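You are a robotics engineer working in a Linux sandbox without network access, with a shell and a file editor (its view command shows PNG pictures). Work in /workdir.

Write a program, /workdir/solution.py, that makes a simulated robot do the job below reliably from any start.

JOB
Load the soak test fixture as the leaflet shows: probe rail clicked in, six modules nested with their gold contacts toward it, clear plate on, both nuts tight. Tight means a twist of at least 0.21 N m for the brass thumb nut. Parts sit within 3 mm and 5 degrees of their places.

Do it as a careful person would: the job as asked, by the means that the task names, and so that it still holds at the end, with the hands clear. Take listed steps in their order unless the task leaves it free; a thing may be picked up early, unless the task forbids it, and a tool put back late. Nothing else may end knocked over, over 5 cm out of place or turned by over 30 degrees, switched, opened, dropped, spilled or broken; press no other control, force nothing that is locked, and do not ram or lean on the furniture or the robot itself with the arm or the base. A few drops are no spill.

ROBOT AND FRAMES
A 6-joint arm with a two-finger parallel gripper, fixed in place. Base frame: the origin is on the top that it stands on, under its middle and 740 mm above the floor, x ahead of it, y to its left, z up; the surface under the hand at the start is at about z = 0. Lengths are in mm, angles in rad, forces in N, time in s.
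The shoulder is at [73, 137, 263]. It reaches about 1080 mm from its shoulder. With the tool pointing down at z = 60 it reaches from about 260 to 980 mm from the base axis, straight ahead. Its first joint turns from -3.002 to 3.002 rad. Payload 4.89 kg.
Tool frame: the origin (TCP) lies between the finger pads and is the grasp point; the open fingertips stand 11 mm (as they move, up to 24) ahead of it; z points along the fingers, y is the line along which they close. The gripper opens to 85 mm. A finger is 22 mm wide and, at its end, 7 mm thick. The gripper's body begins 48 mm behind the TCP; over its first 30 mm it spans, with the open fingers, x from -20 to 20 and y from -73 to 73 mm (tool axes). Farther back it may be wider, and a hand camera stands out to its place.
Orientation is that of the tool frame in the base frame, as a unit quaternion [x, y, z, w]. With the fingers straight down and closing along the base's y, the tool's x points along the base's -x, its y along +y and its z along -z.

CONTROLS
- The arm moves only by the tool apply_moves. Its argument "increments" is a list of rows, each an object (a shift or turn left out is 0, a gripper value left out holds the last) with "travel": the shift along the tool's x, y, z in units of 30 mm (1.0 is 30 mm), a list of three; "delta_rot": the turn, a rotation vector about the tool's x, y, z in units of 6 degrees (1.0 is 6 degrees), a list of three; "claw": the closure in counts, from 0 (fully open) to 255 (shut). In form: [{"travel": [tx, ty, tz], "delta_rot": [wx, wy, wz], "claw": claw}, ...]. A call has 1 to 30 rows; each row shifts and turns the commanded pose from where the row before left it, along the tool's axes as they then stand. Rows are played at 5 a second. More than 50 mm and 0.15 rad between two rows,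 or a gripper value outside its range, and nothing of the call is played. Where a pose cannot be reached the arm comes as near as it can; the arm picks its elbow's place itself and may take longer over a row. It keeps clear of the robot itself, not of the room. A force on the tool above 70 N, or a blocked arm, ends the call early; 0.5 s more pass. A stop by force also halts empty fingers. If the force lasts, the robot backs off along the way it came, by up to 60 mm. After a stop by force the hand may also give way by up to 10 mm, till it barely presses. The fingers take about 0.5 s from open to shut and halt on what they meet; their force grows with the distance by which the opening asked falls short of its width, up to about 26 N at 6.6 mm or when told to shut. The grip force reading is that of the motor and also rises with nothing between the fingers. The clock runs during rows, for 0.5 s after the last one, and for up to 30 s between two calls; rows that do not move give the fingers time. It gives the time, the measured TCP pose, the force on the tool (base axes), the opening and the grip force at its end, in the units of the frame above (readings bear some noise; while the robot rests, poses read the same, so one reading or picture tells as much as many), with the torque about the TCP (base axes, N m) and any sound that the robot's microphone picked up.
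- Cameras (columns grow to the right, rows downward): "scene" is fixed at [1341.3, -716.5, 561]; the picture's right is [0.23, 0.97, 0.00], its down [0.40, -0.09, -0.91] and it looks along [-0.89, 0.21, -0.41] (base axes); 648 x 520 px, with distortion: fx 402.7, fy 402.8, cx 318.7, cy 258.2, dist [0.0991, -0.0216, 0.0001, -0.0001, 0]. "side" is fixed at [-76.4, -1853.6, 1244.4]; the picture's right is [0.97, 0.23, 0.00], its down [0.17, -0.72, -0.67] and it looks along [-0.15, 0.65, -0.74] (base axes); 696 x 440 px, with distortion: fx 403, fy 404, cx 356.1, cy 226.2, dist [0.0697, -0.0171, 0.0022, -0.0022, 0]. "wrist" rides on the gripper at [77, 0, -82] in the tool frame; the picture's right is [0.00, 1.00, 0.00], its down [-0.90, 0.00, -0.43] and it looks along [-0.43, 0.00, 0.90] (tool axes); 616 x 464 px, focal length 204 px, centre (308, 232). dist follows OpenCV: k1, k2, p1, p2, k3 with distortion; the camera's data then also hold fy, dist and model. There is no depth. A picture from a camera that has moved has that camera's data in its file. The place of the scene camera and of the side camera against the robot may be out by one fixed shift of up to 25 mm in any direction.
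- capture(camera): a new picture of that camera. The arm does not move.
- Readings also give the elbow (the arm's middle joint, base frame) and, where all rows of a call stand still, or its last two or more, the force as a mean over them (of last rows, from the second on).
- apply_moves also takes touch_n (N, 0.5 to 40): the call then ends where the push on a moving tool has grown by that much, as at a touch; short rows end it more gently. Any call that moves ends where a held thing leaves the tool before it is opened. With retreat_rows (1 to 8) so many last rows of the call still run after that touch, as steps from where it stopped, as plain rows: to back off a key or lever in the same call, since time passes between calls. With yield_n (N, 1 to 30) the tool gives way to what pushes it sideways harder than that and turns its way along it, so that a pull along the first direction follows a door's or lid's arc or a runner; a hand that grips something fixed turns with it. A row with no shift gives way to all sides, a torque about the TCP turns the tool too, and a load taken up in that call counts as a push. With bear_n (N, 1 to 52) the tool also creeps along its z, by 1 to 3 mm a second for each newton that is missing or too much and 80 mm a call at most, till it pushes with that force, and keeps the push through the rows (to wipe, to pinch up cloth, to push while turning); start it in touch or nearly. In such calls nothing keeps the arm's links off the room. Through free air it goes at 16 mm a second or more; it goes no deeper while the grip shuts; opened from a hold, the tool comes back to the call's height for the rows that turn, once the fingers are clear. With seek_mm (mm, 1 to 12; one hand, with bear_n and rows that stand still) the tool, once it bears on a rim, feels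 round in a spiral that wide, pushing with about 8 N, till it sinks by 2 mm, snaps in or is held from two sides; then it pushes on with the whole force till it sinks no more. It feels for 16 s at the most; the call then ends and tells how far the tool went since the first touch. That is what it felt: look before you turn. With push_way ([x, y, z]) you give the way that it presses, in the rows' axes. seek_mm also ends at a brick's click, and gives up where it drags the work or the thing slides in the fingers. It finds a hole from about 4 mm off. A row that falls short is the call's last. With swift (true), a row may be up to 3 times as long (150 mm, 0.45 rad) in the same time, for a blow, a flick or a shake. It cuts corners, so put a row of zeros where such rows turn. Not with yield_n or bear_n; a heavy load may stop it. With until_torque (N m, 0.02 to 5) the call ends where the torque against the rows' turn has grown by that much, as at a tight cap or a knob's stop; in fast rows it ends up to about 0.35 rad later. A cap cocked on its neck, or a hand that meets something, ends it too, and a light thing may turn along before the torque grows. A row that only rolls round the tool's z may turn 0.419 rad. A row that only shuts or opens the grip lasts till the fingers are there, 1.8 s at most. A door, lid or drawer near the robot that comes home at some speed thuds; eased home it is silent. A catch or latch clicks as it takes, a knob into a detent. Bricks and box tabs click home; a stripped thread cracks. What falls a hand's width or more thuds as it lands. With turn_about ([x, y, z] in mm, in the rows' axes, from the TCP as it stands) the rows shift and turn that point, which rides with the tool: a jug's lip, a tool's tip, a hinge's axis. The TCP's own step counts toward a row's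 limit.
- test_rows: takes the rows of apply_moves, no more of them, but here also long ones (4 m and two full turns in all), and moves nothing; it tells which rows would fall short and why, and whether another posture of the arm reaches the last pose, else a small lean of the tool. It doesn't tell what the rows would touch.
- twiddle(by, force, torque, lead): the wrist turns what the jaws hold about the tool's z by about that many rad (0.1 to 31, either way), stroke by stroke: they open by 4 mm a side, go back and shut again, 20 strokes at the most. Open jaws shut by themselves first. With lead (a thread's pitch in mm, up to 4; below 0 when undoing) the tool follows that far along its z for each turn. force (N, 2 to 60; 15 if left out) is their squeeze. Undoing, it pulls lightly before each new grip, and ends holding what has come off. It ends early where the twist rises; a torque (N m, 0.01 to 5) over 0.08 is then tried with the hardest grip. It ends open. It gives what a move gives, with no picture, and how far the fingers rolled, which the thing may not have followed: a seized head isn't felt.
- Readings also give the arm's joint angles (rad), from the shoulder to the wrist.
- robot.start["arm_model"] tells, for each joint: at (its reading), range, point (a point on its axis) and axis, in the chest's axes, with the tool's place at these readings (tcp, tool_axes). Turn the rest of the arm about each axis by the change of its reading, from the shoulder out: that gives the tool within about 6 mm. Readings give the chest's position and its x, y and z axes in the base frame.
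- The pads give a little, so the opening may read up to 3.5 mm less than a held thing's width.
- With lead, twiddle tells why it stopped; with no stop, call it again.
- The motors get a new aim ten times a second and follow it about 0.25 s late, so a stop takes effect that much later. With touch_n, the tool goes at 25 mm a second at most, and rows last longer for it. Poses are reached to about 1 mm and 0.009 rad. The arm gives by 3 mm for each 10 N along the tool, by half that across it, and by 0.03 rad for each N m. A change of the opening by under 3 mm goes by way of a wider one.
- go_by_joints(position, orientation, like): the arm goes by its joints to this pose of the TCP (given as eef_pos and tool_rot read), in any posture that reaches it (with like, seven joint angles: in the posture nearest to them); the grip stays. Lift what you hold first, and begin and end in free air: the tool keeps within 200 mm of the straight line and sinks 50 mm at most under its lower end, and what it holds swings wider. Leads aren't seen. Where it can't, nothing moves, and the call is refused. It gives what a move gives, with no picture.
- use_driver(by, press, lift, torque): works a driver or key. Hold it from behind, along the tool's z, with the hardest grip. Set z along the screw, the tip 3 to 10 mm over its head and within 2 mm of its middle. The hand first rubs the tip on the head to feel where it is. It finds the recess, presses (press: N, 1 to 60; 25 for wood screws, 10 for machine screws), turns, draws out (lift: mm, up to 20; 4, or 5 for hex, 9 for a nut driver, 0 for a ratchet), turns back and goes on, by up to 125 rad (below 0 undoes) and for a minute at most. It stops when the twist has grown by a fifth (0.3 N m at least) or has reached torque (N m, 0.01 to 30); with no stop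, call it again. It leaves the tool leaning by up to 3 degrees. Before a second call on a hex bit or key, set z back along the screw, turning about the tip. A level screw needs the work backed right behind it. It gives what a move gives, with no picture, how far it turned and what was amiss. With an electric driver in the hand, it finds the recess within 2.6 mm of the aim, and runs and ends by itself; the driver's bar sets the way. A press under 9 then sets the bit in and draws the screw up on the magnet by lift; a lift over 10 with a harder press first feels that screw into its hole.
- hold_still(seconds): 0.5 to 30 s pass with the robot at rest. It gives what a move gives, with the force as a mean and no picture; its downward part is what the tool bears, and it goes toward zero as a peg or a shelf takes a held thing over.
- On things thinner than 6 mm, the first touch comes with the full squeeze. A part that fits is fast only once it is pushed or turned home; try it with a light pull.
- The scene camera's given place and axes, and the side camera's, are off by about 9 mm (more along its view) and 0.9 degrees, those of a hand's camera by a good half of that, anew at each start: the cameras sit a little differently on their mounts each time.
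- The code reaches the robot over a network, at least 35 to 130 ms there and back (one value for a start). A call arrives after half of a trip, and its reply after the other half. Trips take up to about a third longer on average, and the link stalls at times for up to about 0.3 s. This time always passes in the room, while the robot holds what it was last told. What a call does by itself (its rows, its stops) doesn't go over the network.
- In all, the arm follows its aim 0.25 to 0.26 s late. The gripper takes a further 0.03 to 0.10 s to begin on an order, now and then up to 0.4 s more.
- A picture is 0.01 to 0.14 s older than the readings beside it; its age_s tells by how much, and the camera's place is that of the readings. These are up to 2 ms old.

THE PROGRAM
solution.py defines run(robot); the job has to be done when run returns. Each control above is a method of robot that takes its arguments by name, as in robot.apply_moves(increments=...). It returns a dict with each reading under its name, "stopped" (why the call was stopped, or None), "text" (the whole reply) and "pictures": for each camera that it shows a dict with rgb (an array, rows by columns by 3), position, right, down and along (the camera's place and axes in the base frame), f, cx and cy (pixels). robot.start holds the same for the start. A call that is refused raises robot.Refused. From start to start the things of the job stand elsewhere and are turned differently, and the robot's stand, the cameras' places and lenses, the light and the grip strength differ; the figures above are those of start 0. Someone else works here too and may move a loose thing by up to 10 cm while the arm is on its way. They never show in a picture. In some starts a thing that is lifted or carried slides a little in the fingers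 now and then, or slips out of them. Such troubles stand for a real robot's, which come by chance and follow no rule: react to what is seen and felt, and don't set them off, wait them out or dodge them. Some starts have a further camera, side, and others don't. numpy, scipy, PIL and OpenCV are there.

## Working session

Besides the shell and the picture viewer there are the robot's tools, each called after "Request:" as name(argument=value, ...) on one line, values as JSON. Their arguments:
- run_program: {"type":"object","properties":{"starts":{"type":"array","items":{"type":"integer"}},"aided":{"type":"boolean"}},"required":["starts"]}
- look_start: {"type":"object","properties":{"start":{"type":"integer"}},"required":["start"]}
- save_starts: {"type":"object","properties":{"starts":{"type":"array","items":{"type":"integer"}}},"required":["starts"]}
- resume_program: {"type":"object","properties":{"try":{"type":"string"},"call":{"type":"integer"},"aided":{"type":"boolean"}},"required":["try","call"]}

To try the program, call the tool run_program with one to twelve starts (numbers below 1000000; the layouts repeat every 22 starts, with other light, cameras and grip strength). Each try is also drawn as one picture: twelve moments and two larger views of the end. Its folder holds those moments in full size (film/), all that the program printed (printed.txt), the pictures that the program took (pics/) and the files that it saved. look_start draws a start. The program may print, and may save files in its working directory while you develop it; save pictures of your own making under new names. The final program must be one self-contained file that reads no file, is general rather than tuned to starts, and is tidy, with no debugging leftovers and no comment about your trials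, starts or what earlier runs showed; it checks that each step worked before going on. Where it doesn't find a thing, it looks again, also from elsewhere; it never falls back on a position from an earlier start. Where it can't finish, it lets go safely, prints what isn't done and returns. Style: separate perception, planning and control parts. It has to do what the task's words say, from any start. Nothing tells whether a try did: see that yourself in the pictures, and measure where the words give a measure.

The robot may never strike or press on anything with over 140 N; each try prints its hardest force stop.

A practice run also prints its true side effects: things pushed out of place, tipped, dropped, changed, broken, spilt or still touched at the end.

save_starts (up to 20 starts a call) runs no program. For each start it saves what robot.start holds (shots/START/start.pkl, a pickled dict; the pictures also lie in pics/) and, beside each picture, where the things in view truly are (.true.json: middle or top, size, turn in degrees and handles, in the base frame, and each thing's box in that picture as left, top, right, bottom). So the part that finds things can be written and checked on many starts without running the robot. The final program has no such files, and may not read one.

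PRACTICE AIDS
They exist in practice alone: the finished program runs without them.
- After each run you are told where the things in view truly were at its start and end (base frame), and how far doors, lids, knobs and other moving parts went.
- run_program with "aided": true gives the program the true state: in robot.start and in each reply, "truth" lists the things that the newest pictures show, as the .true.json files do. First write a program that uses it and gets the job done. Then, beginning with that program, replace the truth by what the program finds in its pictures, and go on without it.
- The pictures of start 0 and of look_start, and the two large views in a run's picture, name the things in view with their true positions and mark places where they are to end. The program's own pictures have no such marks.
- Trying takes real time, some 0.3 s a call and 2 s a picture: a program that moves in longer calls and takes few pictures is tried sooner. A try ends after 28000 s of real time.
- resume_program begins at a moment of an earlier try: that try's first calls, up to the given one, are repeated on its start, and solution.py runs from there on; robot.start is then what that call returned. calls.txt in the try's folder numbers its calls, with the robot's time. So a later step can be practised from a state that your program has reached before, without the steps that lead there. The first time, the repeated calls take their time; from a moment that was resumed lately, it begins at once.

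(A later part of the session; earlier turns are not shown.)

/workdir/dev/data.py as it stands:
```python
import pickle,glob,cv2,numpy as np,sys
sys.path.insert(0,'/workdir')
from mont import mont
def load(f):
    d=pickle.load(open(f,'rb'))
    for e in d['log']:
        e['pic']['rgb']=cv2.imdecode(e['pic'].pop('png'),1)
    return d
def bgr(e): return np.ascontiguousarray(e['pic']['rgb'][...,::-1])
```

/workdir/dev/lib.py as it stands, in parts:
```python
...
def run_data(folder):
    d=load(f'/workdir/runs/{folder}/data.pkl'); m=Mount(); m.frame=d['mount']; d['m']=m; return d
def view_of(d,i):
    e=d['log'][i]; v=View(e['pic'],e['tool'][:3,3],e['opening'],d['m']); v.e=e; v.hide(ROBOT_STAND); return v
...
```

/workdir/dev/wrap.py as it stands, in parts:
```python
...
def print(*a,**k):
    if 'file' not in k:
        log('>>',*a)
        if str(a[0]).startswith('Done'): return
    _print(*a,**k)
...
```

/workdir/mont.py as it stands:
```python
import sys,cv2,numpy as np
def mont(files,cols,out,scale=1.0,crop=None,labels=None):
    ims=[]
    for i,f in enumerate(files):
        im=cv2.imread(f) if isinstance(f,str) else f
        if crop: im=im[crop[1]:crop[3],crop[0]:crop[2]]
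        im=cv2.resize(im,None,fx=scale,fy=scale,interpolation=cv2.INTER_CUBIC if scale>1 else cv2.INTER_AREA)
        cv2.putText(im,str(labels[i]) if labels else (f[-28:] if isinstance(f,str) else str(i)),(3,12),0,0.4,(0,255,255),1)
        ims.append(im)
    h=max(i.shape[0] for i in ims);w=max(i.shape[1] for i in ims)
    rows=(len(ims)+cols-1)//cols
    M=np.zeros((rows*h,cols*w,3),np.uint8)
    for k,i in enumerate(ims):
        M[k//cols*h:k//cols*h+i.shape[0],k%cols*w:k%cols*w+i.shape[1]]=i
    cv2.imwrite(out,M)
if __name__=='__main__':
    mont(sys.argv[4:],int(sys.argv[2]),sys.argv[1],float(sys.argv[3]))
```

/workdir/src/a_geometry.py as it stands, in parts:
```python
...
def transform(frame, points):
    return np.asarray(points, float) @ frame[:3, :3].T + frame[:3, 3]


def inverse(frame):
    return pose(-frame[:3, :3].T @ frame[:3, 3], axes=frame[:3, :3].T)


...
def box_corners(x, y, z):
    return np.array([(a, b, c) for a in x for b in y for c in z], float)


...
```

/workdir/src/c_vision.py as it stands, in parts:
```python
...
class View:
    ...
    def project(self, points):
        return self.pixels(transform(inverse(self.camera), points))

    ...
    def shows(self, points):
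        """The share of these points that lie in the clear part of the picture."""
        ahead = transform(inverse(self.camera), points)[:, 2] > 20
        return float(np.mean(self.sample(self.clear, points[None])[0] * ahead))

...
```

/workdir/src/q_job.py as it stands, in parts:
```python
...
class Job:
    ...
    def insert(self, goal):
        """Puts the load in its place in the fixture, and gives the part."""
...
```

```bash
cd /workdir; cat > tmp/v4.py <<'E'
import sys; sys.path.insert(0,'/workdir/dev')
from lib import *
ims=[]
for a in sys.argv[1:]:
    f,ids=a.split(':'); d=run_data(f)
    for i in ids.split(','):
        v=view_of(d,int(i)); ims.append(v.rgb[40:380,100:520,::-1].astype(np.uint8).copy())
mont(ims,3,'tmp/a.png')
E
python tmp/v4.py 033_start67:-3,-4 033_start68:-3,-4 033_start69:-3,-4
```

```text
(no output)
```

View /workdir/tmp/a.png

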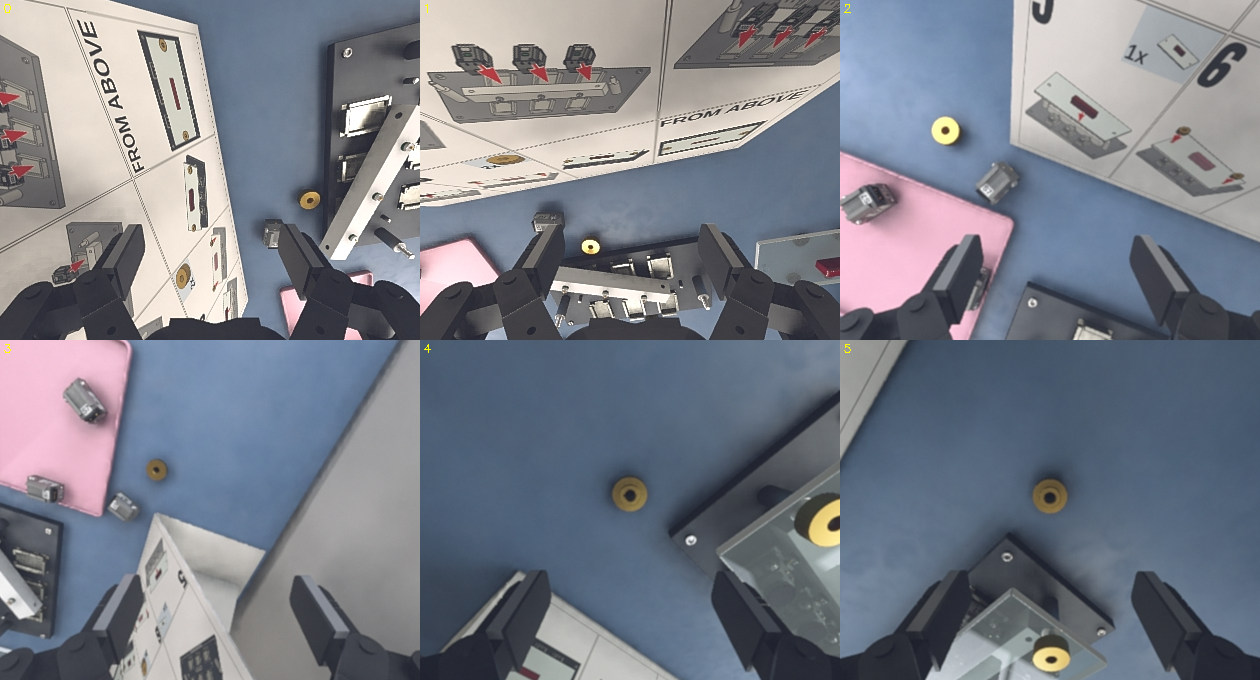

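```bash
cd /workdir; cat > tmp/v5.py <<'E'
import sys; sys.path.insert(0,'/workdir/dev')
from lib import *
d=run_data('033_start69'); ims=[]; got=[]
for i,e in enumerate(d['log']):
    for t in e['truth']:
        if 'nut' in t['name']:
            cam=(e['tool']@d['mount'])[:3,3]; r=cam-t['centre']; got.append((t['tilt'],np.linalg.norm(r),np.degrees(np.arccos(r[2]/np.linalg.norm(r))),i,t))
print({(g[0],tuple(g[4]['centre']),str(g[4].get('size'))) for g in got if g[0]>5})
for sel in ([g for g in got if g[0]>100 and g[1]<300],[g for g in got if g[0]<3 and g[1]<260]):
    sel=[g for g in sorted(sel,key=lambda g:-g[2]) if view_of(d,g[3]).shows(np.array(g[4]['centre'])+box_corners(*[(-14,14)]*3))>.99][:12:2]
    for g in sel:
        v=view_of(d,g[3]); c=np.array(g[4]['centre']); r=24*v.focal/transform(inverse(v.camera),c)[2]
        ims.append(cv2.resize(cv2.getRectSubPix(v.rgb,(int(2*r),)*2,tuple(map(float,v.project(c)))),(220,220),interpolation=cv2.INTER_CUBIC).clip(0,255).astype(np.uint8)[...,::-1].copy())
    print([round(g[2]) for g in sel])
mont(ims,6,'tmp/a.png')
E
python tmp/v5.py
```

```text
{(180, (250.0, -303.0, 7.0), '[28.0, 28.0, 14.0]'), (174, (290.0, -350.0, 27.0), '[28.0, 28.0, 14.0]'), (180, (355.0, -309.0, 65.0), '[28.0, 28.0, 14.0]')}
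[50, 43, 37, 15, 15, 15]
[57, 57, 47, 45, 40, 39]
```

View /workdir/tmp/a.png

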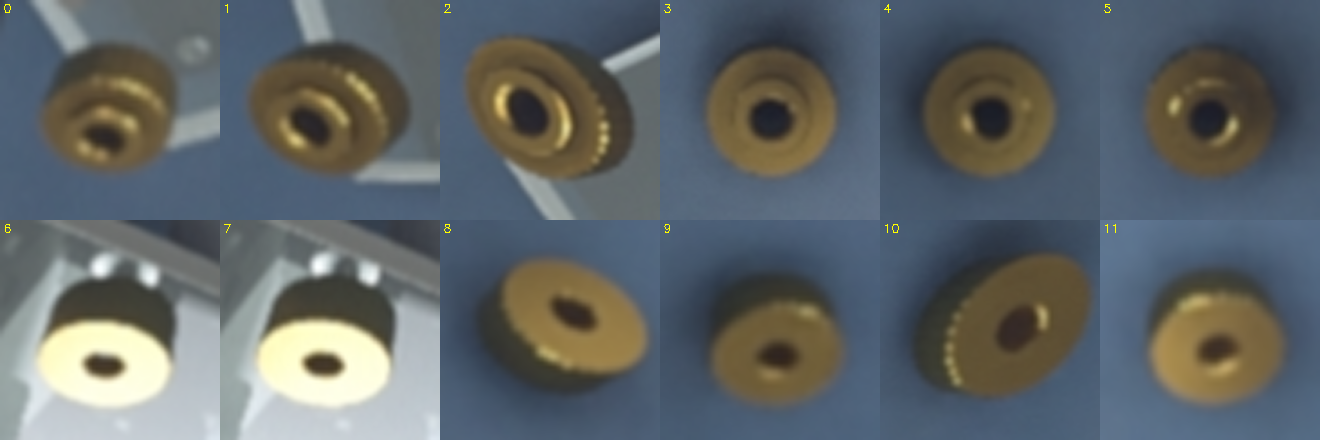

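```bash
cd /workdir; ls; wc -l src/*.py; cat src/a_geometry.py src/b_shapes.py
```

```text
dev
log.txt
mont.py
pics
runs
shots
solution.py
src
start0
tmp
  125 src/a_geometry.py
  204 src/b_shapes.py
  359 src/c_vision.py
  378 src/d_find.py
   89 src/k_kin.py
  342 src/l_plan.py
  131 src/p_arm.py
  346 src/q_job.py
 1974 total
"""Loads the soak test fixture: probe rail, six modules, clear plate and two thumb nuts.

Everything is found with the hand camera. The file has four parts: geometry, perception,
planning and control."""

import contextlib
import functools
import itertools
import math

import cv2
import numpy as np
from numpy.lib.stride_tricks import sliding_window_view
from scipy import fft, ndimage
from scipy.spatial import ConvexHull

# =====================================================================================
# Geometry (mm and rad; poses are 4 x 4 matrices)
# =====================================================================================

UP = np.array([0.0, 0.0, 1.0])
FINGERS_DOWN = np.diag([-1.0, 1.0, -1.0])


def rotation(vector):
    """The matrix of a rotation vector."""
    x, y, z = (float(value) for value in vector)
    angle = max(math.hypot(x, y, z), 1e-12)
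    x, y, z, c, s = x / angle, y / angle, z / angle, math.cos(angle), math.sin(angle)
    t = 1 - c
    return np.array([[c + x * x * t, x * y * t - z * s, x * z * t + y * s],
                     [x * y * t + z * s, c + y * y * t, y * z * t - x * s],
                     [x * z * t - y * s, y * z * t + x * s, c + z * z * t]])


def rotation_vector(matrix):
    axis = np.array([matrix[2, 1] - matrix[1, 2], matrix[0, 2] - matrix[2, 0], matrix[1, 0] - matrix[0, 1]]) / 2
    sine, cosine = math.hypot(*axis), (matrix[0, 0] + matrix[1, 1] + matrix[2, 2] - 1) / 2
    if cosine < -0.99:
        return cv2.Rodrigues(np.ascontiguousarray(matrix[:3, :3]))[0].ravel()
    return axis * math.atan2(sine, cosine) / max(sine, 1e-12)


def quaternion_matrix(quaternion):
    axis, w = np.array(quaternion[:3], float), quaternion[3]
    size = np.linalg.norm(axis)
    return rotation(axis * 2 * np.arctan2(size, w) / max(size, 1e-12))


def nearest_rotation(matrix):
    u, _, v = np.linalg.svd(np.asarray(matrix, float))
    return u @ v


def pose(place=(0, 0, 0), yaw=0.0, axes=None):
    result = np.eye(4)
    result[:3, :3] = rotation(UP * yaw) @ (np.eye(3) if axes is None else axes)
    result[:3, 3] = place
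    return result


def tool_pose(place, yaw, pitch=0.0, roll=0.0):
    """Fingers down, then pitched about the line along which they close and rolled across it."""
    return pose(place, yaw, rotation([roll, 0, 0]) @ rotation([0, pitch, 0]) @ FINGERS_DOWN)


def shifted(frame, offset):
    result = frame.copy()
    result[:3, 3] += offset
    return result


def transform(frame, points):
    return np.asarray(points, float) @ frame[:3, :3].T + frame[:3, 3]


def inverse(frame):
    return pose(-frame[:3, :3].T @ frame[:3, 3], axes=frame[:3, :3].T)


def yaw_of(frame):
    """The turn about the vertical that is left when the frame's tilt is taken out."""
    return np.arctan2(frame[1, 0] - frame[0, 1], frame[0, 0] + frame[1, 1])


def tilt_of(frame):
    return np.arccos(np.clip(frame[2, 2], -1, 1))


def wrap(angle, period=2 * np.pi):
    return (angle + period / 2) % period - period / 2


def heading(angle):
    return np.array([np.cos(angle), np.sin(angle), 0.0])


def flat_distance(a, b):
    return float(np.hypot(a[0] - b[0], a[1] - b[1]))


def box_corners(x, y, z):
    return np.array([(a, b, c) for a in x for b in y for c in z], float)


def plane_grid(frame, half_sizes, cell):
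    """A grid of points in a frame's x-y plane, with rows along its x."""
    x, y = np.meshgrid(*(np.arange(-half, half + cell / 2, cell) for half in half_sizes))
    return transform(frame, np.dstack([x, y, 0 * x]))


def turn_down(direction):
    """The least rotation that makes a direction point down."""
    direction = np.array(direction) / np.linalg.norm(direction)
    axis = np.cross(direction, -UP) + [1e-9, 0, 0]
    return rotation(axis / np.linalg.norm(axis) * np.arccos(-direction[2]))


def all_attitudes(step):
    """Rotations spread evenly over all that there are, about a step apart."""
    count = int(4 * np.pi / step ** 2)
    heights, turns = 1 - (2 * np.arange(count) + 1) / count, np.arange(count) * np.pi * (3 - np.sqrt(5))
    tilts = [turn_down(np.sqrt(1 - z * z) * heading(turn) + z * UP) for z, turn in zip(heights, turns)]
    return np.array([rotation(UP * yaw) @ tilt for tilt in tilts for yaw in np.arange(0, 2 * np.pi, step)])


# =====================================================================================
# The things of the job, as solids with their foot at z = 0
# =====================================================================================

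TONES = {"steel": 0.42, "fin": 0.5, "label": 0.95, "print": 0.62, "black": 0.1, "screw": 0.7, "gold": 0.55,
         "white": 0.9, "hole": 0.15, "red": 0.3, "glass": 0.5, "rim": 0.8, "foam": 0.4, "deck": 0.2, "clutter": 0.4,
         "tray": 0.5, "background": 0.45}


class Shape:
    """Flat faces, grouped into patches that each show one colour in a picture."""

    def __init__(self):
        self.faces, self.normals, self.patch_of, self.patches = [], [], [], [("background", 0)]

    def face(self, corners, normal, patch):
        if patch not in self.patches:
            self.patches.append(patch)
        self.faces.append(np.array(corners, float))
        self.normals.append(np.array(normal, float))
        self.patch_of.append(self.patches.index(patch))

    def prism(self, material, profile, axis, low, high, shaded=True):
        """A counter-clockwise convex profile, drawn out along one axis."""
        def lift(points, height):
            return np.roll(np.c_[np.reshape(points, (-1, 2)), np.full(len(points), height)], axis + 1, axis=1)

        def add(corners, normal):
            self.face(corners, normal, (material, tuple(np.round(normal, 1)) if shaded else 0))

        profile = np.array(profile, float)
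        add(lift(profile, high), np.eye(3)[axis])
        if high > low:
            add(lift(profile, low), -np.eye(3)[axis])
            for a, b in zip(profile, np.roll(profile, -1, axis=0)):
                outward = lift([[b[1] - a[1], a[0] - b[0]]], 0)[0] / np.linalg.norm(b - a)
                add(np.r_[lift([a, b], low), lift([b, a], high)], outward)

    def box(self, material, x, y, z, shaded=True):
        (x0, x1), (y0, y1) = sorted(x), sorted(y)
        self.prism(material, [(x0, y0), (x1, y0), (x1, y1), (x0, y1)], 2, *z, shaded)

    def cylinder(self, material, centre, radius, axis, low, high, sides=12):
        angles = np.arange(sides) * 2 * np.pi / sides
        radius *= np.sqrt(2 * np.pi / sides / np.sin(2 * np.pi / sides))
        self.prism(material, np.c_[np.cos(angles), np.sin(angles)] * radius + centre, axis, low, high, False)

    def finish(self, spacing):
        """Closes the shape, and marks points at this spacing along the edges of its faces."""
        self.corners = np.concatenate(self.faces)
        self.starts = np.cumsum([0] + [len(face) for face in self.faces])
        self.normals, self.patch_of = np.array(self.normals), np.array(self.patch_of)
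        self.hull = self.corners[ConvexHull(self.corners).vertices]
        self.middle = (self.corners.min(0) + self.corners.max(0)) / 2
        self.materials = np.array([material for material, _ in self.patches])
        self.tones = np.array([TONES[material] for material in self.materials], np.float32)
        marks = []
        for number, face in enumerate(self.faces):
            for a, b in zip(face, np.roll(face, -1, axis=0)):
                count = max(1, round(np.linalg.norm(b - a) / spacing))
                marks += [np.r_[a + (b - a) * (k + 0.5) / count, (b - a) / np.linalg.norm(b - a), face.mean(0), number]
                          for k in range(count)]
        marks = np.array(marks)
        self.marks, self.tangents, self.inward = marks[:, :3], marks[:, 3:6], marks[:, 6:9]
        self.face_of = marks[:, 9].astype(int)
        return self


def module_shape():
    """The gold contacts are at -y, the top label and the black connector at +y."""
    shape = Shape()
    shape.prism("steel", [(-19.8, 0), (15, 0), (15, 23.6), (-14, 23.6), (-19.8, 14)], 0, -12.3, 12.3)
    shape.box("steel", (-12.3, 12.3), (15, 19.8), (0, 14))
    shape.box("black", (-8.3, 8.3), (15, 19.6), (14, 21.8), False)
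    shape.box("label", (-5.6, 5.6), (6.4, 14.9), (23.8, 23.8), False)
    shape.box("print", (-4, 4), (8.1, 13.2), (23.9, 23.9), False)
    shape.box("print", (-5.8, 5.8), (19.8, 20), (3.6, 12.4), False)
    shape.cylinder("gold", (10.6, 0), 3.3, 1, -20.2, -19.8, 8)
    for side in (-1, 1):
        shape.box("fin", (6 * side, 10 * side), (-12.3, 11.4), (23.6, 28))
        shape.box("print", (12.3 * side, 12.5 * side), (-3.6, 17), (7.5, 19.2), False)
        shape.cylinder("screw", (-11.6, 16), 3.8, 0, *sorted((12.3 * side, 15.3 * side)), 8)
    return shape.finish(1.5)


def rail_shape():
    shape = Shape()
    shape.box("white", (-99, 99), (-12, 12), (0, 26))
    for side in (-1, 1):
        shape.cylinder("hole", (88 * side, 0), 3.3, 2, -0.1, 26.1)
    for x in NEST_COLUMNS:
        shape.cylinder("clutter", (12, x), 6, 1, -20, 20, 6)
    return shape.finish(3)


def plate_shape():
    shape = Shape()
    shape.box("glass", (-130, 130), (-56, 56), (6, 6), False)
    shape.box("red", (-39, 39), (-8, 8), (14, 38))
    for side in (-1, 1):
        shape.box("rim", (-130.4, 130.4), (54.8 * side, 56.4 * side), (6, 14), False)
        shape.box("rim", (128.8 * side, 130.4 * side), (-56.4, 56.4), (6, 14), False)
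        shape.cylinder("hole", (POST_X * side, 0), 4.7, 2, 6.1, 14)
        for x in NEST_COLUMNS:
            shape.cylinder("foam", (x, NEST_Y * side), 11, 2, 6.1, 6.1, 16)
    return shape.finish(4)


def nut_shape():
    shape = Shape()
    shape.cylinder("screw", (0, 0), 14, 2, 0, 13.9, 20)
    shape.cylinder("gold", (0, 0), 14, 2, 14, 14, 20)
    shape.cylinder("hole", (0, 0), 4.5, 2, 14.1, 14.1)
    return shape.finish(1.5)


def fixture_shape():
    """The name label is on the +y side."""
    shape = Shape()
    shape.box("deck", (-140, 140), (-78, 78), (0, DECK_Z))
    shape.box("clutter", (-52, 52), (78, 78.2), (1, 13), False)
    for k in range(6):
        shape.box("gold", (8 * k - 22, 8 * k - 18), (-4, 4), (14.3, 14.3), False)
    for side in (-1, 1):
        shape.box("clutter", (-80, 80), (17 * side, 70 * side), (DECK_Z, 25), False)
        shape.cylinder("clutter", (88 * side, 0), 4, 2, DECK_Z, 28, 6)
        shape.cylinder("clutter", (POST_X * side, 0), 9, 2, DECK_Z, STUD_TOP, 6)
        for y in (-66, 66):
            shape.cylinder("screw", (128 * side, y), 5, 2, DECK_Z, 17.8)
    return shape.finish(4)


def tray_shape():
    shape = Shape()
    shape.box("tray", (-110, 110), (-80, 80), (0, 9), False)
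    return shape.finish(6)


def leaflet_shape():
    """The printed face rises from its foot at y = 0 toward -y."""
    shape = Shape()
    shape.prism("white", [(-LEAFLET_DEPTH, 0), (0, 0), (-LEAFLET_DEPTH, LEAFLET_HEIGHT)], 0,
                -LEAFLET_WIDTH / 2, LEAFLET_WIDTH / 2)
    return shape.finish(8)


NEST_COLUMNS, NEST_Y, NEST_FLOOR = (-60.0, 0.0, 60.0), 42.5, 16.0
DECK_Z, POST_X, POST_SHOULDER, STUD_TOP = 14.0, 116.0, 50.0, 68.0
LEAFLET_WIDTH, LEAFLET_DEPTH, LEAFLET_HEIGHT = 420.0, 193.0, 265.0
PLATE_Z, PLATE_TOP, NUT_RUN = 44.0, 58.0, 7.0
TRAY_FLOOR, BENCH_SIZE = 4.0, np.array([1200.0, 800.0])
FULLY_OPEN, FINGER_HALF_WIDTH, PAD_CENTRE = 85.0, 11.0, np.array([0.0, 0.0, 17.0])
SHAPES = {"module": module_shape(), "rail": rail_shape(), "plate": plate_shape(), "nut": nut_shape(),
          "fixture": fixture_shape(), "tray": tray_shape(), "leaflet": leaflet_shape()}

# The places in the fixture's frame, in the leaflet's order, each as the poses that a part may have there.
# A nut's place is where it meets the top of its stud.
PLACES = {
    "rail": [[pose(UP * DECK_Z, yaw) for yaw in (0, np.pi)]],
    "module": [[pose((x, side * NEST_Y, NEST_FLOOR), np.pi * (side < 0))] for side in (-1, 1) for x in NEST_COLUMNS],
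    "plate": [[pose(UP * PLATE_Z, yaw) for yaw in (0, np.pi)]],
    "nut": [[pose((side * POST_X, 0, PLATE_TOP + NUT_RUN), yaw) for yaw in np.arange(12) * np.pi / 6] for side in (-1, 1)],
}

# The same things as a few boxes each, for keeping clear of them. The fingers take a part by its first box.
BOXES = {
    "module": [((-12, 12), (-20, 20), (0, 28)), ((-16, 16), (-16, -7.5), (12, 20))],
    "rail": [((-99, 99), (-12, 12), (0, 26))] + [((x - 5, x + 5), (-20.5, 20.5), (7, 18)) for x in NEST_COLUMNS],
    "plate": [((-39, 39), (-8, 8), (14, 38)), ((-130, 130), (-56, 56), (0, 14))],
    "nut": [((-13, 13), (-13, 13), (0, 14))],
    "tray": [((-110, 110), (-80, 80), (0, TRAY_FLOOR))]
            + [((-112, 112), (74 * side, 82 * side), (0, 10)) for side in (-1, 1)]
            + [((104 * side, 112 * side), (-82, 82), (0, 10)) for side in (-1, 1)],
    "fixture": [((-140, 140), (-78, 78), (0, DECK_Z + 1)), ((-92, 92), (-4, 4), (DECK_Z, 27))]
               + [((-80, 80), (20 * side, 70 * side), (DECK_Z, 24.5)) for side in (-1, 1)]
               + [((107 * side, 125 * side), (-9, 9), (DECK_Z, POST_SHOULDER)) for side in (-1, 1)]
               + [((112 * side, 120 * side), (-4, 4), (POST_SHOULDER, STUD_TOP)) for side in (-1, 1)],
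    "robot": [((-117, 152), (-214, 137), (60, 102)), ((-20, 140), (-80, 80), (100, 330)),
              ((-125, -65), (-198, -138), (100, 1000))],
}
ROBOT_STAND = [box_corners(*box) for box in BOXES["robot"]]
LEAFLET_UPPER_PART = 0.82 * SHAPES["leaflet"].hull + 0.18 * (SHAPES["leaflet"].hull * [1, 0, 0] + [0, -LEAFLET_DEPTH, LEAFLET_HEIGHT])
GRIP_SIZES = {"module": (24, 39.5, 28), "rail": (198, 24, 26), "plate": (78, 16, 24), "nut": (28, 28, 14)}


def body_points(kind):
    """Points all through the boxes of a part."""
    return np.concatenate([box_corners(*(np.linspace(low, high, int((high - low) / 12) + 2) for low, high in box))
                           for box in BOXES[kind]])


def lying(kind, underside):
    """A part's pose, with its middle over the origin, where this direction of its own points down."""
    frame = pose(axes=turn_down(underside))
    middle, hull = transform(frame, SHAPES[kind].middle), transform(frame, SHAPES[kind].hull)
    return shifted(frame, -np.r_[middle[:2], hull[:, 2].min()])


# The ways in which a part can be left on the bench, the handiest first: upright, on end, on a side, upside down.
RESTS = {kind: [np.eye(4)] + [lying(kind, underside) for underside in undersides] for kind, undersides in {
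    "module": [(0, 1, 0), (0, -1, 0), (1, 0.15, 0), (-1, 0.15, 0), (0, 0, 1)],
    "rail": [(1, 0, 0), (-1, 0, 0), (0, 0, 1)], "plate": [], "nut": []}.items()}
RAIL_OVERTURNED = lying("rail", UP)
```

```bash
cd /workdir; cat src/c_vision.py
```

```text
# =====================================================================================
# Perception: pictures, and fitting a shape to them
# =====================================================================================

CAMERA_ON_TOOL = pose((77, 0, -82), axes=nearest_rotation(np.transpose([[0, 1, 0], [-0.903, 0, -0.43], [-0.43, 0, 0.903]])))


def fingertip_reach(opening):
    """How far the fingertips stand ahead of the TCP."""
    return float(np.interp(opening, [16, 28, 44, 60, 85], [24.2, 23.7, 22.0, 18.9, 10.9]))


def smooth(image, sigma):
    return cv2.GaussianBlur(image, (0, 0), sigma, borderType=cv2.BORDER_REPLICATE) if sigma > 0 else image


def ramp(value, low, high):
    return np.clip((value - low) / (high - low), 0, 1).astype(np.float32)


class Mount:
    """Where the hand camera truly sits on the tool."""

    def __init__(self):
        self.frame = CAMERA_ON_TOOL


class View:
    """One picture of the hand camera, with the tool's pose and the colour classes of its pixels."""

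    def __init__(self, picture, place, opening, mount):
        rgb = np.asarray(picture["rgb"])
        self.focal, self.centre = picture["f"], np.array([picture["cx"], picture["cy"]]) - 0.5
        axes = nearest_rotation(np.transpose([picture["right"], picture["down"], picture["along"]]))
        self.tool = pose(place, axes=axes @ CAMERA_ON_TOOL[:3, :3].T)
        self.mount, self.earlier = mount, None
        self.rgb = rgb.astype(np.float32)
        self.size = np.array(rgb.shape[1::-1])
        self.clear = 1 - self.hand_mask(opening)
        self.grey = self.rgb.mean(axis=2)
        red, green, blue = np.moveaxis(smooth(self.rgb, 0.7), 2, 0)
        hand = np.s_[-15:, self.size[0] // 4:-self.size[0] // 4]
        tints = [(a - b) / ((red + green + blue) / 3 + 60) for a, b in ((blue, red), (red, green), (green, blue))]
        cool, rosy, warm = [tint - np.median(tint[hand]) for tint in tints]
        blueness = cool / np.clip(np.percentile(cool[self.clear > 0], 85), 0.11, 0.25)
        self.maps = {"bench": ramp(blueness, 0.25, 0.6), "gold": ramp(warm, 0.12, 0.22), "red": ramp(rosy, 0.3, 0.45),
                     "tray": ramp(rosy, 0.08, 0.17) * ramp(-warm, -0.06, 0.0) * ramp(-rosy, -0.45, -0.3)}
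        self.maps["plain"] = 1 - np.clip(sum(self.maps.values()), 0, 1)
        blue_parts = self.grey[self.maps["bench"] > 0.9]
        level = np.median(blue_parts if blue_parts.size > 500 else self.grey)
        self.maps["white"] = self.maps["plain"] * ramp(self.grey / level, 1.05, 1.35)
        self.maps["solid"] = 1 - np.clip(self.maps["bench"] + self.maps["tray"], 0, 1)

    @property
    def camera(self):
        return self.tool @ self.mount.frame

    def pixels(self, in_camera):
        return in_camera[..., :2] / np.maximum(in_camera[..., 2:], 1.0) * self.focal + self.centre

    def project(self, points):
        return self.pixels(transform(inverse(self.camera), points))

    def hand_mask(self, opening):
        mask = np.zeros(self.size[::-1], np.uint8)
        inner, tip = opening / 2 - 0.5, fingertip_reach(opening) + 1
        solids = [box_corners((-8, 20), (-40, 40), (-51, -70))]
        for side in (-1, 1):
            finger = box_corners((-12, 12), (side * inner, side * (inner + 11)), (tip, -60))
            solids.append(np.r_[finger, box_corners([20], [side * 73], (-45, -70))])
        for solid in solids:
            outline = self.pixels(transform(inverse(self.mount.frame), solid))
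            cv2.fillConvexPoly(mask, cv2.convexHull(np.round(outline).astype(np.int32)), 1)
        return mask.astype(np.float32)

    def hide(self, solids):
        """Marks the pixels that these convex solids cover as not clear."""
        mask = np.zeros(self.size[::-1], np.uint8)
        for solid in solids:
            points = transform(inverse(self.camera), solid)
            front, back = points[points[:, 2] >= 10], points[points[:, 2] < 10]
            cuts = [a + (b - a) * (a[2] - 10) / (a[2] - b[2]) for a in front for b in back]
            if len(front):
                outline = np.round(self.pixels(np.vstack([front] + cuts))).astype(np.int32)
                cv2.fillConvexPoly(mask, cv2.convexHull(outline), 1)
        self.clear = self.clear * (1 - cv2.dilate(mask, np.ones((9, 9), np.uint8)))

    def sample(self, image, points):
        """The image's values at a grid of points in the room; 0 outside the picture."""
        at = self.project(points).astype(np.float32)
        return cv2.remap(image, at[..., 0], at[..., 1], cv2.INTER_LINEAR)

    def shows(self, points):
        """The share of these points that lie in the clear part of the picture."""
        ahead = transform(inverse(self.camera), points)[:, 2] > 20
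        return float(np.mean(self.sample(self.clear, points[None])[0] * ahead))

    def borders(self, points):
        """The borders seen on a grid of points, as complex numbers that turn twice as fast as a border's normal."""
        down, along = np.gradient(np.log(smooth(self.sample(self.rgb, points), 0.7) + 15), axis=(0, 1))
        field = np.mean((along + 1j * down) ** 2, axis=2)
        field *= ramp(np.sqrt(np.abs(field)), 0.012, 0.05) / (np.abs(field) + 1e-12) * self.sample(self.clear, points)
        if self.earlier is not None:
            field *= 1 - np.clip((field * self.earlier.borders(points).conj()).real / (np.abs(field) ** 2 + 1e-3), 0, 1)
        return field

    def compare(self, earlier, height):
        """Leaves out the borders that an earlier view from the same place shows too, and maps the new ones."""
        self.earlier, camera = earlier, self.camera
        pixels = np.dstack(np.meshgrid(*map(np.arange, self.size)))
        rays = np.dstack([(pixels - self.centre) / self.focal, np.ones(self.size[::-1])]) @ camera[:3, :3].T
        points = camera[:3, 3] + rays * (height - camera[2, 3]) / np.minimum(rays[..., 2:], -0.05)
        self.maps["new"] = np.abs(self.borders(points)).astype(np.float32)

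    def window(self, shape, relative, margin):
        """The part of the picture that holds a shape, as (corner, size), or None."""
        points = transform(relative, shape.hull)
        if points[:, 2].min() < 15:
            return None
        outline = self.pixels(points)
        low = np.maximum(np.floor(outline.min(0) - margin), 0).astype(int)
        high = np.minimum(np.ceil(outline.max(0) + margin), self.size).astype(int)
        return (low, high - low) if (high - low).min() > 2 * margin else None

    def render(self, shape, relative, window, scale):
        """Patch numbers and inverse depths of a shape that stands at `relative` in the camera's frame."""
        corner, size = window
        points = transform(relative, shape.corners)
        normals = shape.normals @ relative[:3, :3].T
        offsets = np.sum(normals * points[shape.starts[:-1]], axis=1)
        outline = (self.pixels(points) - corner + 0.5) * scale - 0.5
        rays = [(((np.arange(size[i] * scale) + 0.5) / scale - 0.5 + corner[i] - self.centre[i]) / self.focal)
                .astype(np.float32) for i in (0, 1)]
        patches = np.zeros(size[::-1] * scale, np.uint8)
        nearness = np.zeros(size[::-1] * scale, np.float32)
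        for i in np.flatnonzero(offsets < -1):
            polygon = outline[shape.starts[i]:shape.starts[i + 1]]
            x0, y0 = np.maximum(polygon.min(0), 0).astype(int)
            x1, y1 = np.minimum(polygon.max(0) + 1, size * scale).astype(int)
            if x1 <= x0 or y1 <= y0:
                continue
            xs, ys = np.arange(x0, x1, dtype=np.float32), np.arange(y0, y1, dtype=np.float32)[:, None]
            edges = (np.roll(polygon, -1, axis=0) - polygon).astype(np.float32)
            sense = np.sign(np.sum(polygon[:, 0] * edges[:, 1] - polygon[:, 1] * edges[:, 0]))
            a, b, c = (normals[i] / offsets[i]).astype(np.float32)
            near = a * rays[0][x0:x1] + (b * rays[1][y0:y1, None] + c)
            shown = near > nearness[y0:y1, x0:x1]
            for (px, py), (ex, ey) in zip(polygon.tolist(), (edges * sense).tolist()):
                shown &= ex * (ys - py) >= ey * (xs - px)
            patches[y0:y1, x0:x1][shown] = shape.patch_of[i]
            np.copyto(nearness[y0:y1, x0:x1], near, where=shown)
        return patches, nearness


def crop(image, window):
    (x, y), (width, height) = window
    return image[y:y + height, x:x + width]


def shrink(image, window):
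    return cv2.resize(image, tuple(int(n) for n in window[1]), interpolation=cv2.INTER_AREA)


def find_edges(shape, relative, view, reach):
    """Where the picture shows the borders of a shape's materials, looked for within `reach` pixels.

    Gives the shape's points, the pixels found, the borders' normals in the picture and weights."""
    window, scale = view.window(shape, relative, 4), 2
    if window is None:
        return np.zeros((0, 3)), np.zeros((0, 2)), np.zeros((0, 2)), np.zeros(0)
    patches, nearness = view.render(shape, relative, window, scale)
    points = transform(relative, shape.marks)
    at = view.pixels(points)
    along = view.pixels(points + shape.tangents @ relative[:3, :3].T) - at
    along /= np.linalg.norm(along, axis=1, keepdims=True) + 1e-9
    across = along[:, ::-1] * [1, -1]
    across *= np.sign(np.sum(across * (at - view.pixels(transform(relative, shape.inward))), axis=1))[:, None]

    def beside(image, offset):
        spot = np.floor((at + across * offset - window[0] + 0.5) * scale).astype(int)
        x, y = np.clip(spot, 0, window[1] * scale - 1).T
        return image[y, x]

    own, other = shape.patch_of[shape.face_of], beside(patches, 0.8)
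    facing = np.sum((shape.normals @ relative[:3, :3].T)[shape.face_of] * points, axis=1) < 0
    usable = facing & (beside(patches, -0.6) == own) & (beside(patches, -1.8) == own) & (beside(patches, 1.8) == other)
    usable &= (shape.materials[own] != shape.materials[other]) & (beside(nearness, 0.8) * (points[:, 2] - 1.5) < 1)
    usable &= (shape.materials[own] != "clutter") & (shape.materials[other] != "clutter")
    usable &= np.all((at > 3) & (at < view.size - 4), axis=1)
    for offset in (-reach - 1.5, reach + 1.5):
        x, y = np.clip(at + offset * across, 0, view.size - 1).astype(int).T
        usable &= view.clear[y, x] > 0
    if not usable.any():
        return np.zeros((0, 3)), np.zeros((0, 2)), np.zeros((0, 2)), np.zeros(0)
    at, along, across = at[usable], along[usable], across[usable]
    contrast = (shape.tones[other] - shape.tones[own])[usable, None]

    offsets = np.arange(-reach - 1.5, reach + 1.51, 0.25)
    line = (at[:, None] + offsets[:, None] * across[:, None]).astype(np.float32)
    profile = sum(cv2.remap(view.rgb, line + (k * along[:, None]).astype(np.float32), None, cv2.INTER_CUBIC)
                  for k in (-0.8, 0, 0.8)) / 3
    change, offsets = profile[:, 6:] - profile[:, :-6], offsets[3:-3]
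    strength = np.linalg.norm(change, axis=2) * ((np.abs(contrast) < 0.18) | (change.sum(axis=2) * contrast > 0))
    peaks = strength * (strength >= ndimage.maximum_filter1d(strength, 5, axis=1)) * (np.abs(offsets) <= reach)
    best = np.argmax(np.sqrt(peaks) * np.exp(-0.5 * (offsets / reach) ** 2), axis=1)
    height = peaks[np.arange(len(best)), best]
    crest = np.maximum(strength - 0.7 * height[:, None], 0) * (np.abs(offsets - offsets[best, None]) <= 1.0)
    found = at + across * ((crest @ offsets) / (crest.sum(axis=1) + 1e-9))[:, None]
    return shape.marks[usable], found, across, ramp(height, 6, 25)


def edge_support(shape, frame, views):
    """The share of a shape's borders that the pictures show where they should be."""
    hits = []
    for view in views:
        marks, found, across, trust = find_edges(shape, inverse(view.camera) @ frame, view, 3)
        hits += list(trust * (np.abs(np.sum((view.project(transform(frame, marks)) - found) * across, axis=1)) < 0.9))
    return sum(hits) / (len(hits) + 10)


def slide(images, kernel):
    """The sum under a kernel at every place where it lies wholly on the images."""
    size = [fft.next_fast_len(n, True) for n in images.shape[-2:]]
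    sums = fft.irfft2(fft.rfft2(images, size) * np.conj(fft.rfft2(kernel.astype(np.float32), size)), size)
    return sums[..., :images.shape[-2] - kernel.shape[0] + 1, :images.shape[-1] - kernel.shape[1] + 1]


def correlate(image, template, weight, floor):
    """Weighted normalised correlation at every shift; contrast below `floor` counts for little."""
    weight = weight / (weight.sum() + 1e-6)
    template = template - np.sum(weight * template)
    image = image - image.mean()
    (mean, square), product = slide(np.stack([image, image * image]), weight), slide(image, weight * template)
    return product / np.sqrt((np.maximum(square - mean ** 2, 0) + floor ** 2) * np.sum(weight * template ** 2) + 1e-9)


def likeness(shape, frame, view, shifts):
    """How much a picture looks like the shape, for a grid of shifts in the room; None if it isn't in view."""
    relative, middle = inverse(view.camera) @ frame, transform(frame, shape.middle)
    window = view.window(shape, relative, 4)
    if window is None or window[0].min() == 0 or np.any(window[0] + window[1] == view.size):
        return None
    if crop(view.clear, window).mean() < 0.9:
        return None
    patches, _ = view.render(shape, relative, window, 2)
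    cover, tones = (smooth(shrink(image, window), 0.7) for image in ((patches > 0).astype(np.float32), shape.tones[patches]))
    moves = view.project(middle + shifts) - view.project(middle)
    slack = int(np.abs(moves).max()) + 1
    size, centre = tuple(int(n) for n in window[1] + 2 * slack), tuple(float(n) for n in window[0] + (window[1] - 1) / 2)
    pattern = correlate(cv2.getRectSubPix(view.grey, size, centre), tones, ramp(cover, 0.6, 1), 4)
    outline = correlate(cv2.getRectSubPix(view.maps["solid"], size, centre), cover, np.ones_like(cover), 0.1)
    return cv2.remap(((pattern + outline) / 2).astype(np.float32), (moves + slack).astype(np.float32), None, cv2.INTER_LINEAR)


def best_shift(shape, frame, views, reach):
    """The likeness over all views, and the pose, at the best level shift within reach."""
    steps = np.arange(-reach, reach + 0.5)
    shifts = np.dstack([*np.meshgrid(steps, steps), np.zeros((len(steps),) * 2)])
    maps = [image for image in (likeness(shape, frame, view, shifts) for view in views) if image is not None]
    if not maps:
        return 0.0, frame
    mean = np.mean(maps, axis=0)
    spot = np.unravel_index(np.argmax(mean), mean.shape)
    return float(mean[spot]), shifted(frame, shifts[spot])


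def border_templates(shape, attitudes, distance, half, cell):
    """The borders that a shape shows from this distance along z in each attitude, as flattened square grids."""
    normals = shape.normals[shape.face_of]
    outer = np.max(shape.hull @ normals.T, axis=0) < np.sum(shape.marks * normals, axis=1) + 5
    at, along, outward = (attitudes.astype(np.float32) @ vectors[outer].T.astype(np.float32)
                          for vectors in (shape.marks - shape.middle, shape.tangents, normals))
    x, y = np.moveaxis(np.round(at[:, :2] / (1 + at[:, 2:] / distance) / cell).astype(int) + half, 1, 0)
    along = along[:, 0] + 1j * along[:, 1]
    templates = np.zeros((len(attitudes), (2 * half + 1) ** 2), np.complex64)
    np.add.at(templates, (np.arange(len(attitudes))[:, None], y * (2 * half + 1) + x),
              -along * along / (np.abs(along) + 1e-6) * (outward[:, 2] < -0.1))
    templates /= np.maximum(np.abs(templates), 1)
    return templates / np.linalg.norm(templates, axis=1, keepdims=True)


def likely_attitudes(shape, place, views, count):
    """The poses of a small shape near a place, in any attitude, whose borders are most like those in the pictures."""
    half, cell, attitudes = 15, 2, all_attitudes(0.3)
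    shifts, scores = box_corners(*[np.arange(-18, 19, cell)] * 3), 0
    for view in views:
        ray = place - view.camera[:3, 3]
        axes = turn_down(-ray).T
        field = ndimage.gaussian_filter(view.borders(plane_grid(pose(place, axes=axes), (62, 62), 1)), 1.2)
        windows = sliding_window_view(field[::cell, ::cell].astype(np.complex64), (2 * half + 1,) * 2)
        templates = border_templates(shape, axes.T @ attitudes, np.linalg.norm(ray), half, cell)
        matches = templates.view(np.float32) @ windows.reshape(len(windows) ** 2, -1).view(np.float32).T
        x, y = (np.round(shifts @ axes[:, :2] / cell).astype(int) + len(windows) // 2).T
        scores = scores + matches[:, y * len(windows) + x]
    return [pose(place + shifts[np.argmax(scores[i])] - attitudes[i] @ shape.middle, axes=attitudes[i])
            for i in np.argsort(-scores.max(axis=1))[:count]]


def adjust(shape, views, relative_pose, spreads, reaches):
    """The values, about zero and with these spreads, for which relative_pose(values, view) fits all views."""
    spreads = np.asarray(spreads, float)
    free = np.flatnonzero(spreads)

    def values_of(scaled):
        values = np.zeros(len(spreads))
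        values[free] = scaled * spreads[free]
        return values

    def misses(scaled):
        return np.concatenate([np.sum((view.pixels(transform(relative_pose(values_of(scaled), view), marks)) - found)
                                      * across, axis=1) for view, (marks, found, across, _) in zip(views, edges)])

    scaled = np.zeros(len(free))
    for reach in reaches:
        edges = [find_edges(shape, relative_pose(values_of(scaled), view), view, reach) for view in views]
        trust = np.concatenate([edge[3] for edge in edges])
        miss = misses(scaled)
        slopes = np.array([misses(scaled + step) - miss for step in np.eye(len(free)) * 1e-4]).T / 1e-4
        step = np.zeros(len(free))
        for tolerance in reach * np.array([1, 0.7, 0.5, 0.35, 0.3, 0.25, 0.25, 0.25]):
            weight = trust / (tolerance ** 2 + (miss + slopes @ step) ** 2) / 8
            step = -np.linalg.solve(slopes.T * weight @ slopes + np.eye(len(free)), slopes.T @ (weight * miss) + scaled)
        scaled = scaled + step
    return values_of(scaled)


def nudged(frame, values, pivot):
    """The frame shifted by values[:3] and turned by values[3:] about a pivot."""
    turn = rotation(values[3:6])
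    return pose(pivot - turn @ pivot + values[:3], axes=turn) @ frame


RESTING = (20, 20, 0, 0, 0, 0.3)
ANYHOW = (20, 20, 8, 0.3, 0.3, 0.3)
FROM_AFAR = (6, 4, 2.5, 1.5, 1.5)
FROM_NEAR = (2.5, 1.5, 1.5)


def fit_pose(shape, frame, views, spreads=RESTING, reaches=FROM_AFAR, pivot=None):
    """A thing's pose, refined from a rough one."""
    pivot = transform(frame, shape.middle) if pivot is None else pivot
    return nudged(frame, adjust(shape, views, lambda values, view: inverse(view.camera) @ nudged(frame, values, pivot),
                                spreads, reaches), pivot)


def calibrate(fixture, views, mount, reaches):
    """Refines the camera's mount in place and gives the fixture's pose, from views all round it."""
    def mounted(values):
        return CAMERA_ON_TOOL @ nudged(error, values[6:], np.zeros(3))

    def relative_pose(values, view):
        return inverse(view.tool @ mounted(values)) @ nudged(fixture, values, fixture[:3, 3])

    error = inverse(CAMERA_ON_TOOL) @ mount.frame
    values = adjust(SHAPES["fixture"], views, relative_pose, RESTING + (5, 5, 8, 0.02, 0.02, 0.02), reaches)
    mount.frame = mounted(values)
    return nudged(fixture, values, fixture[:3, 3])
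```

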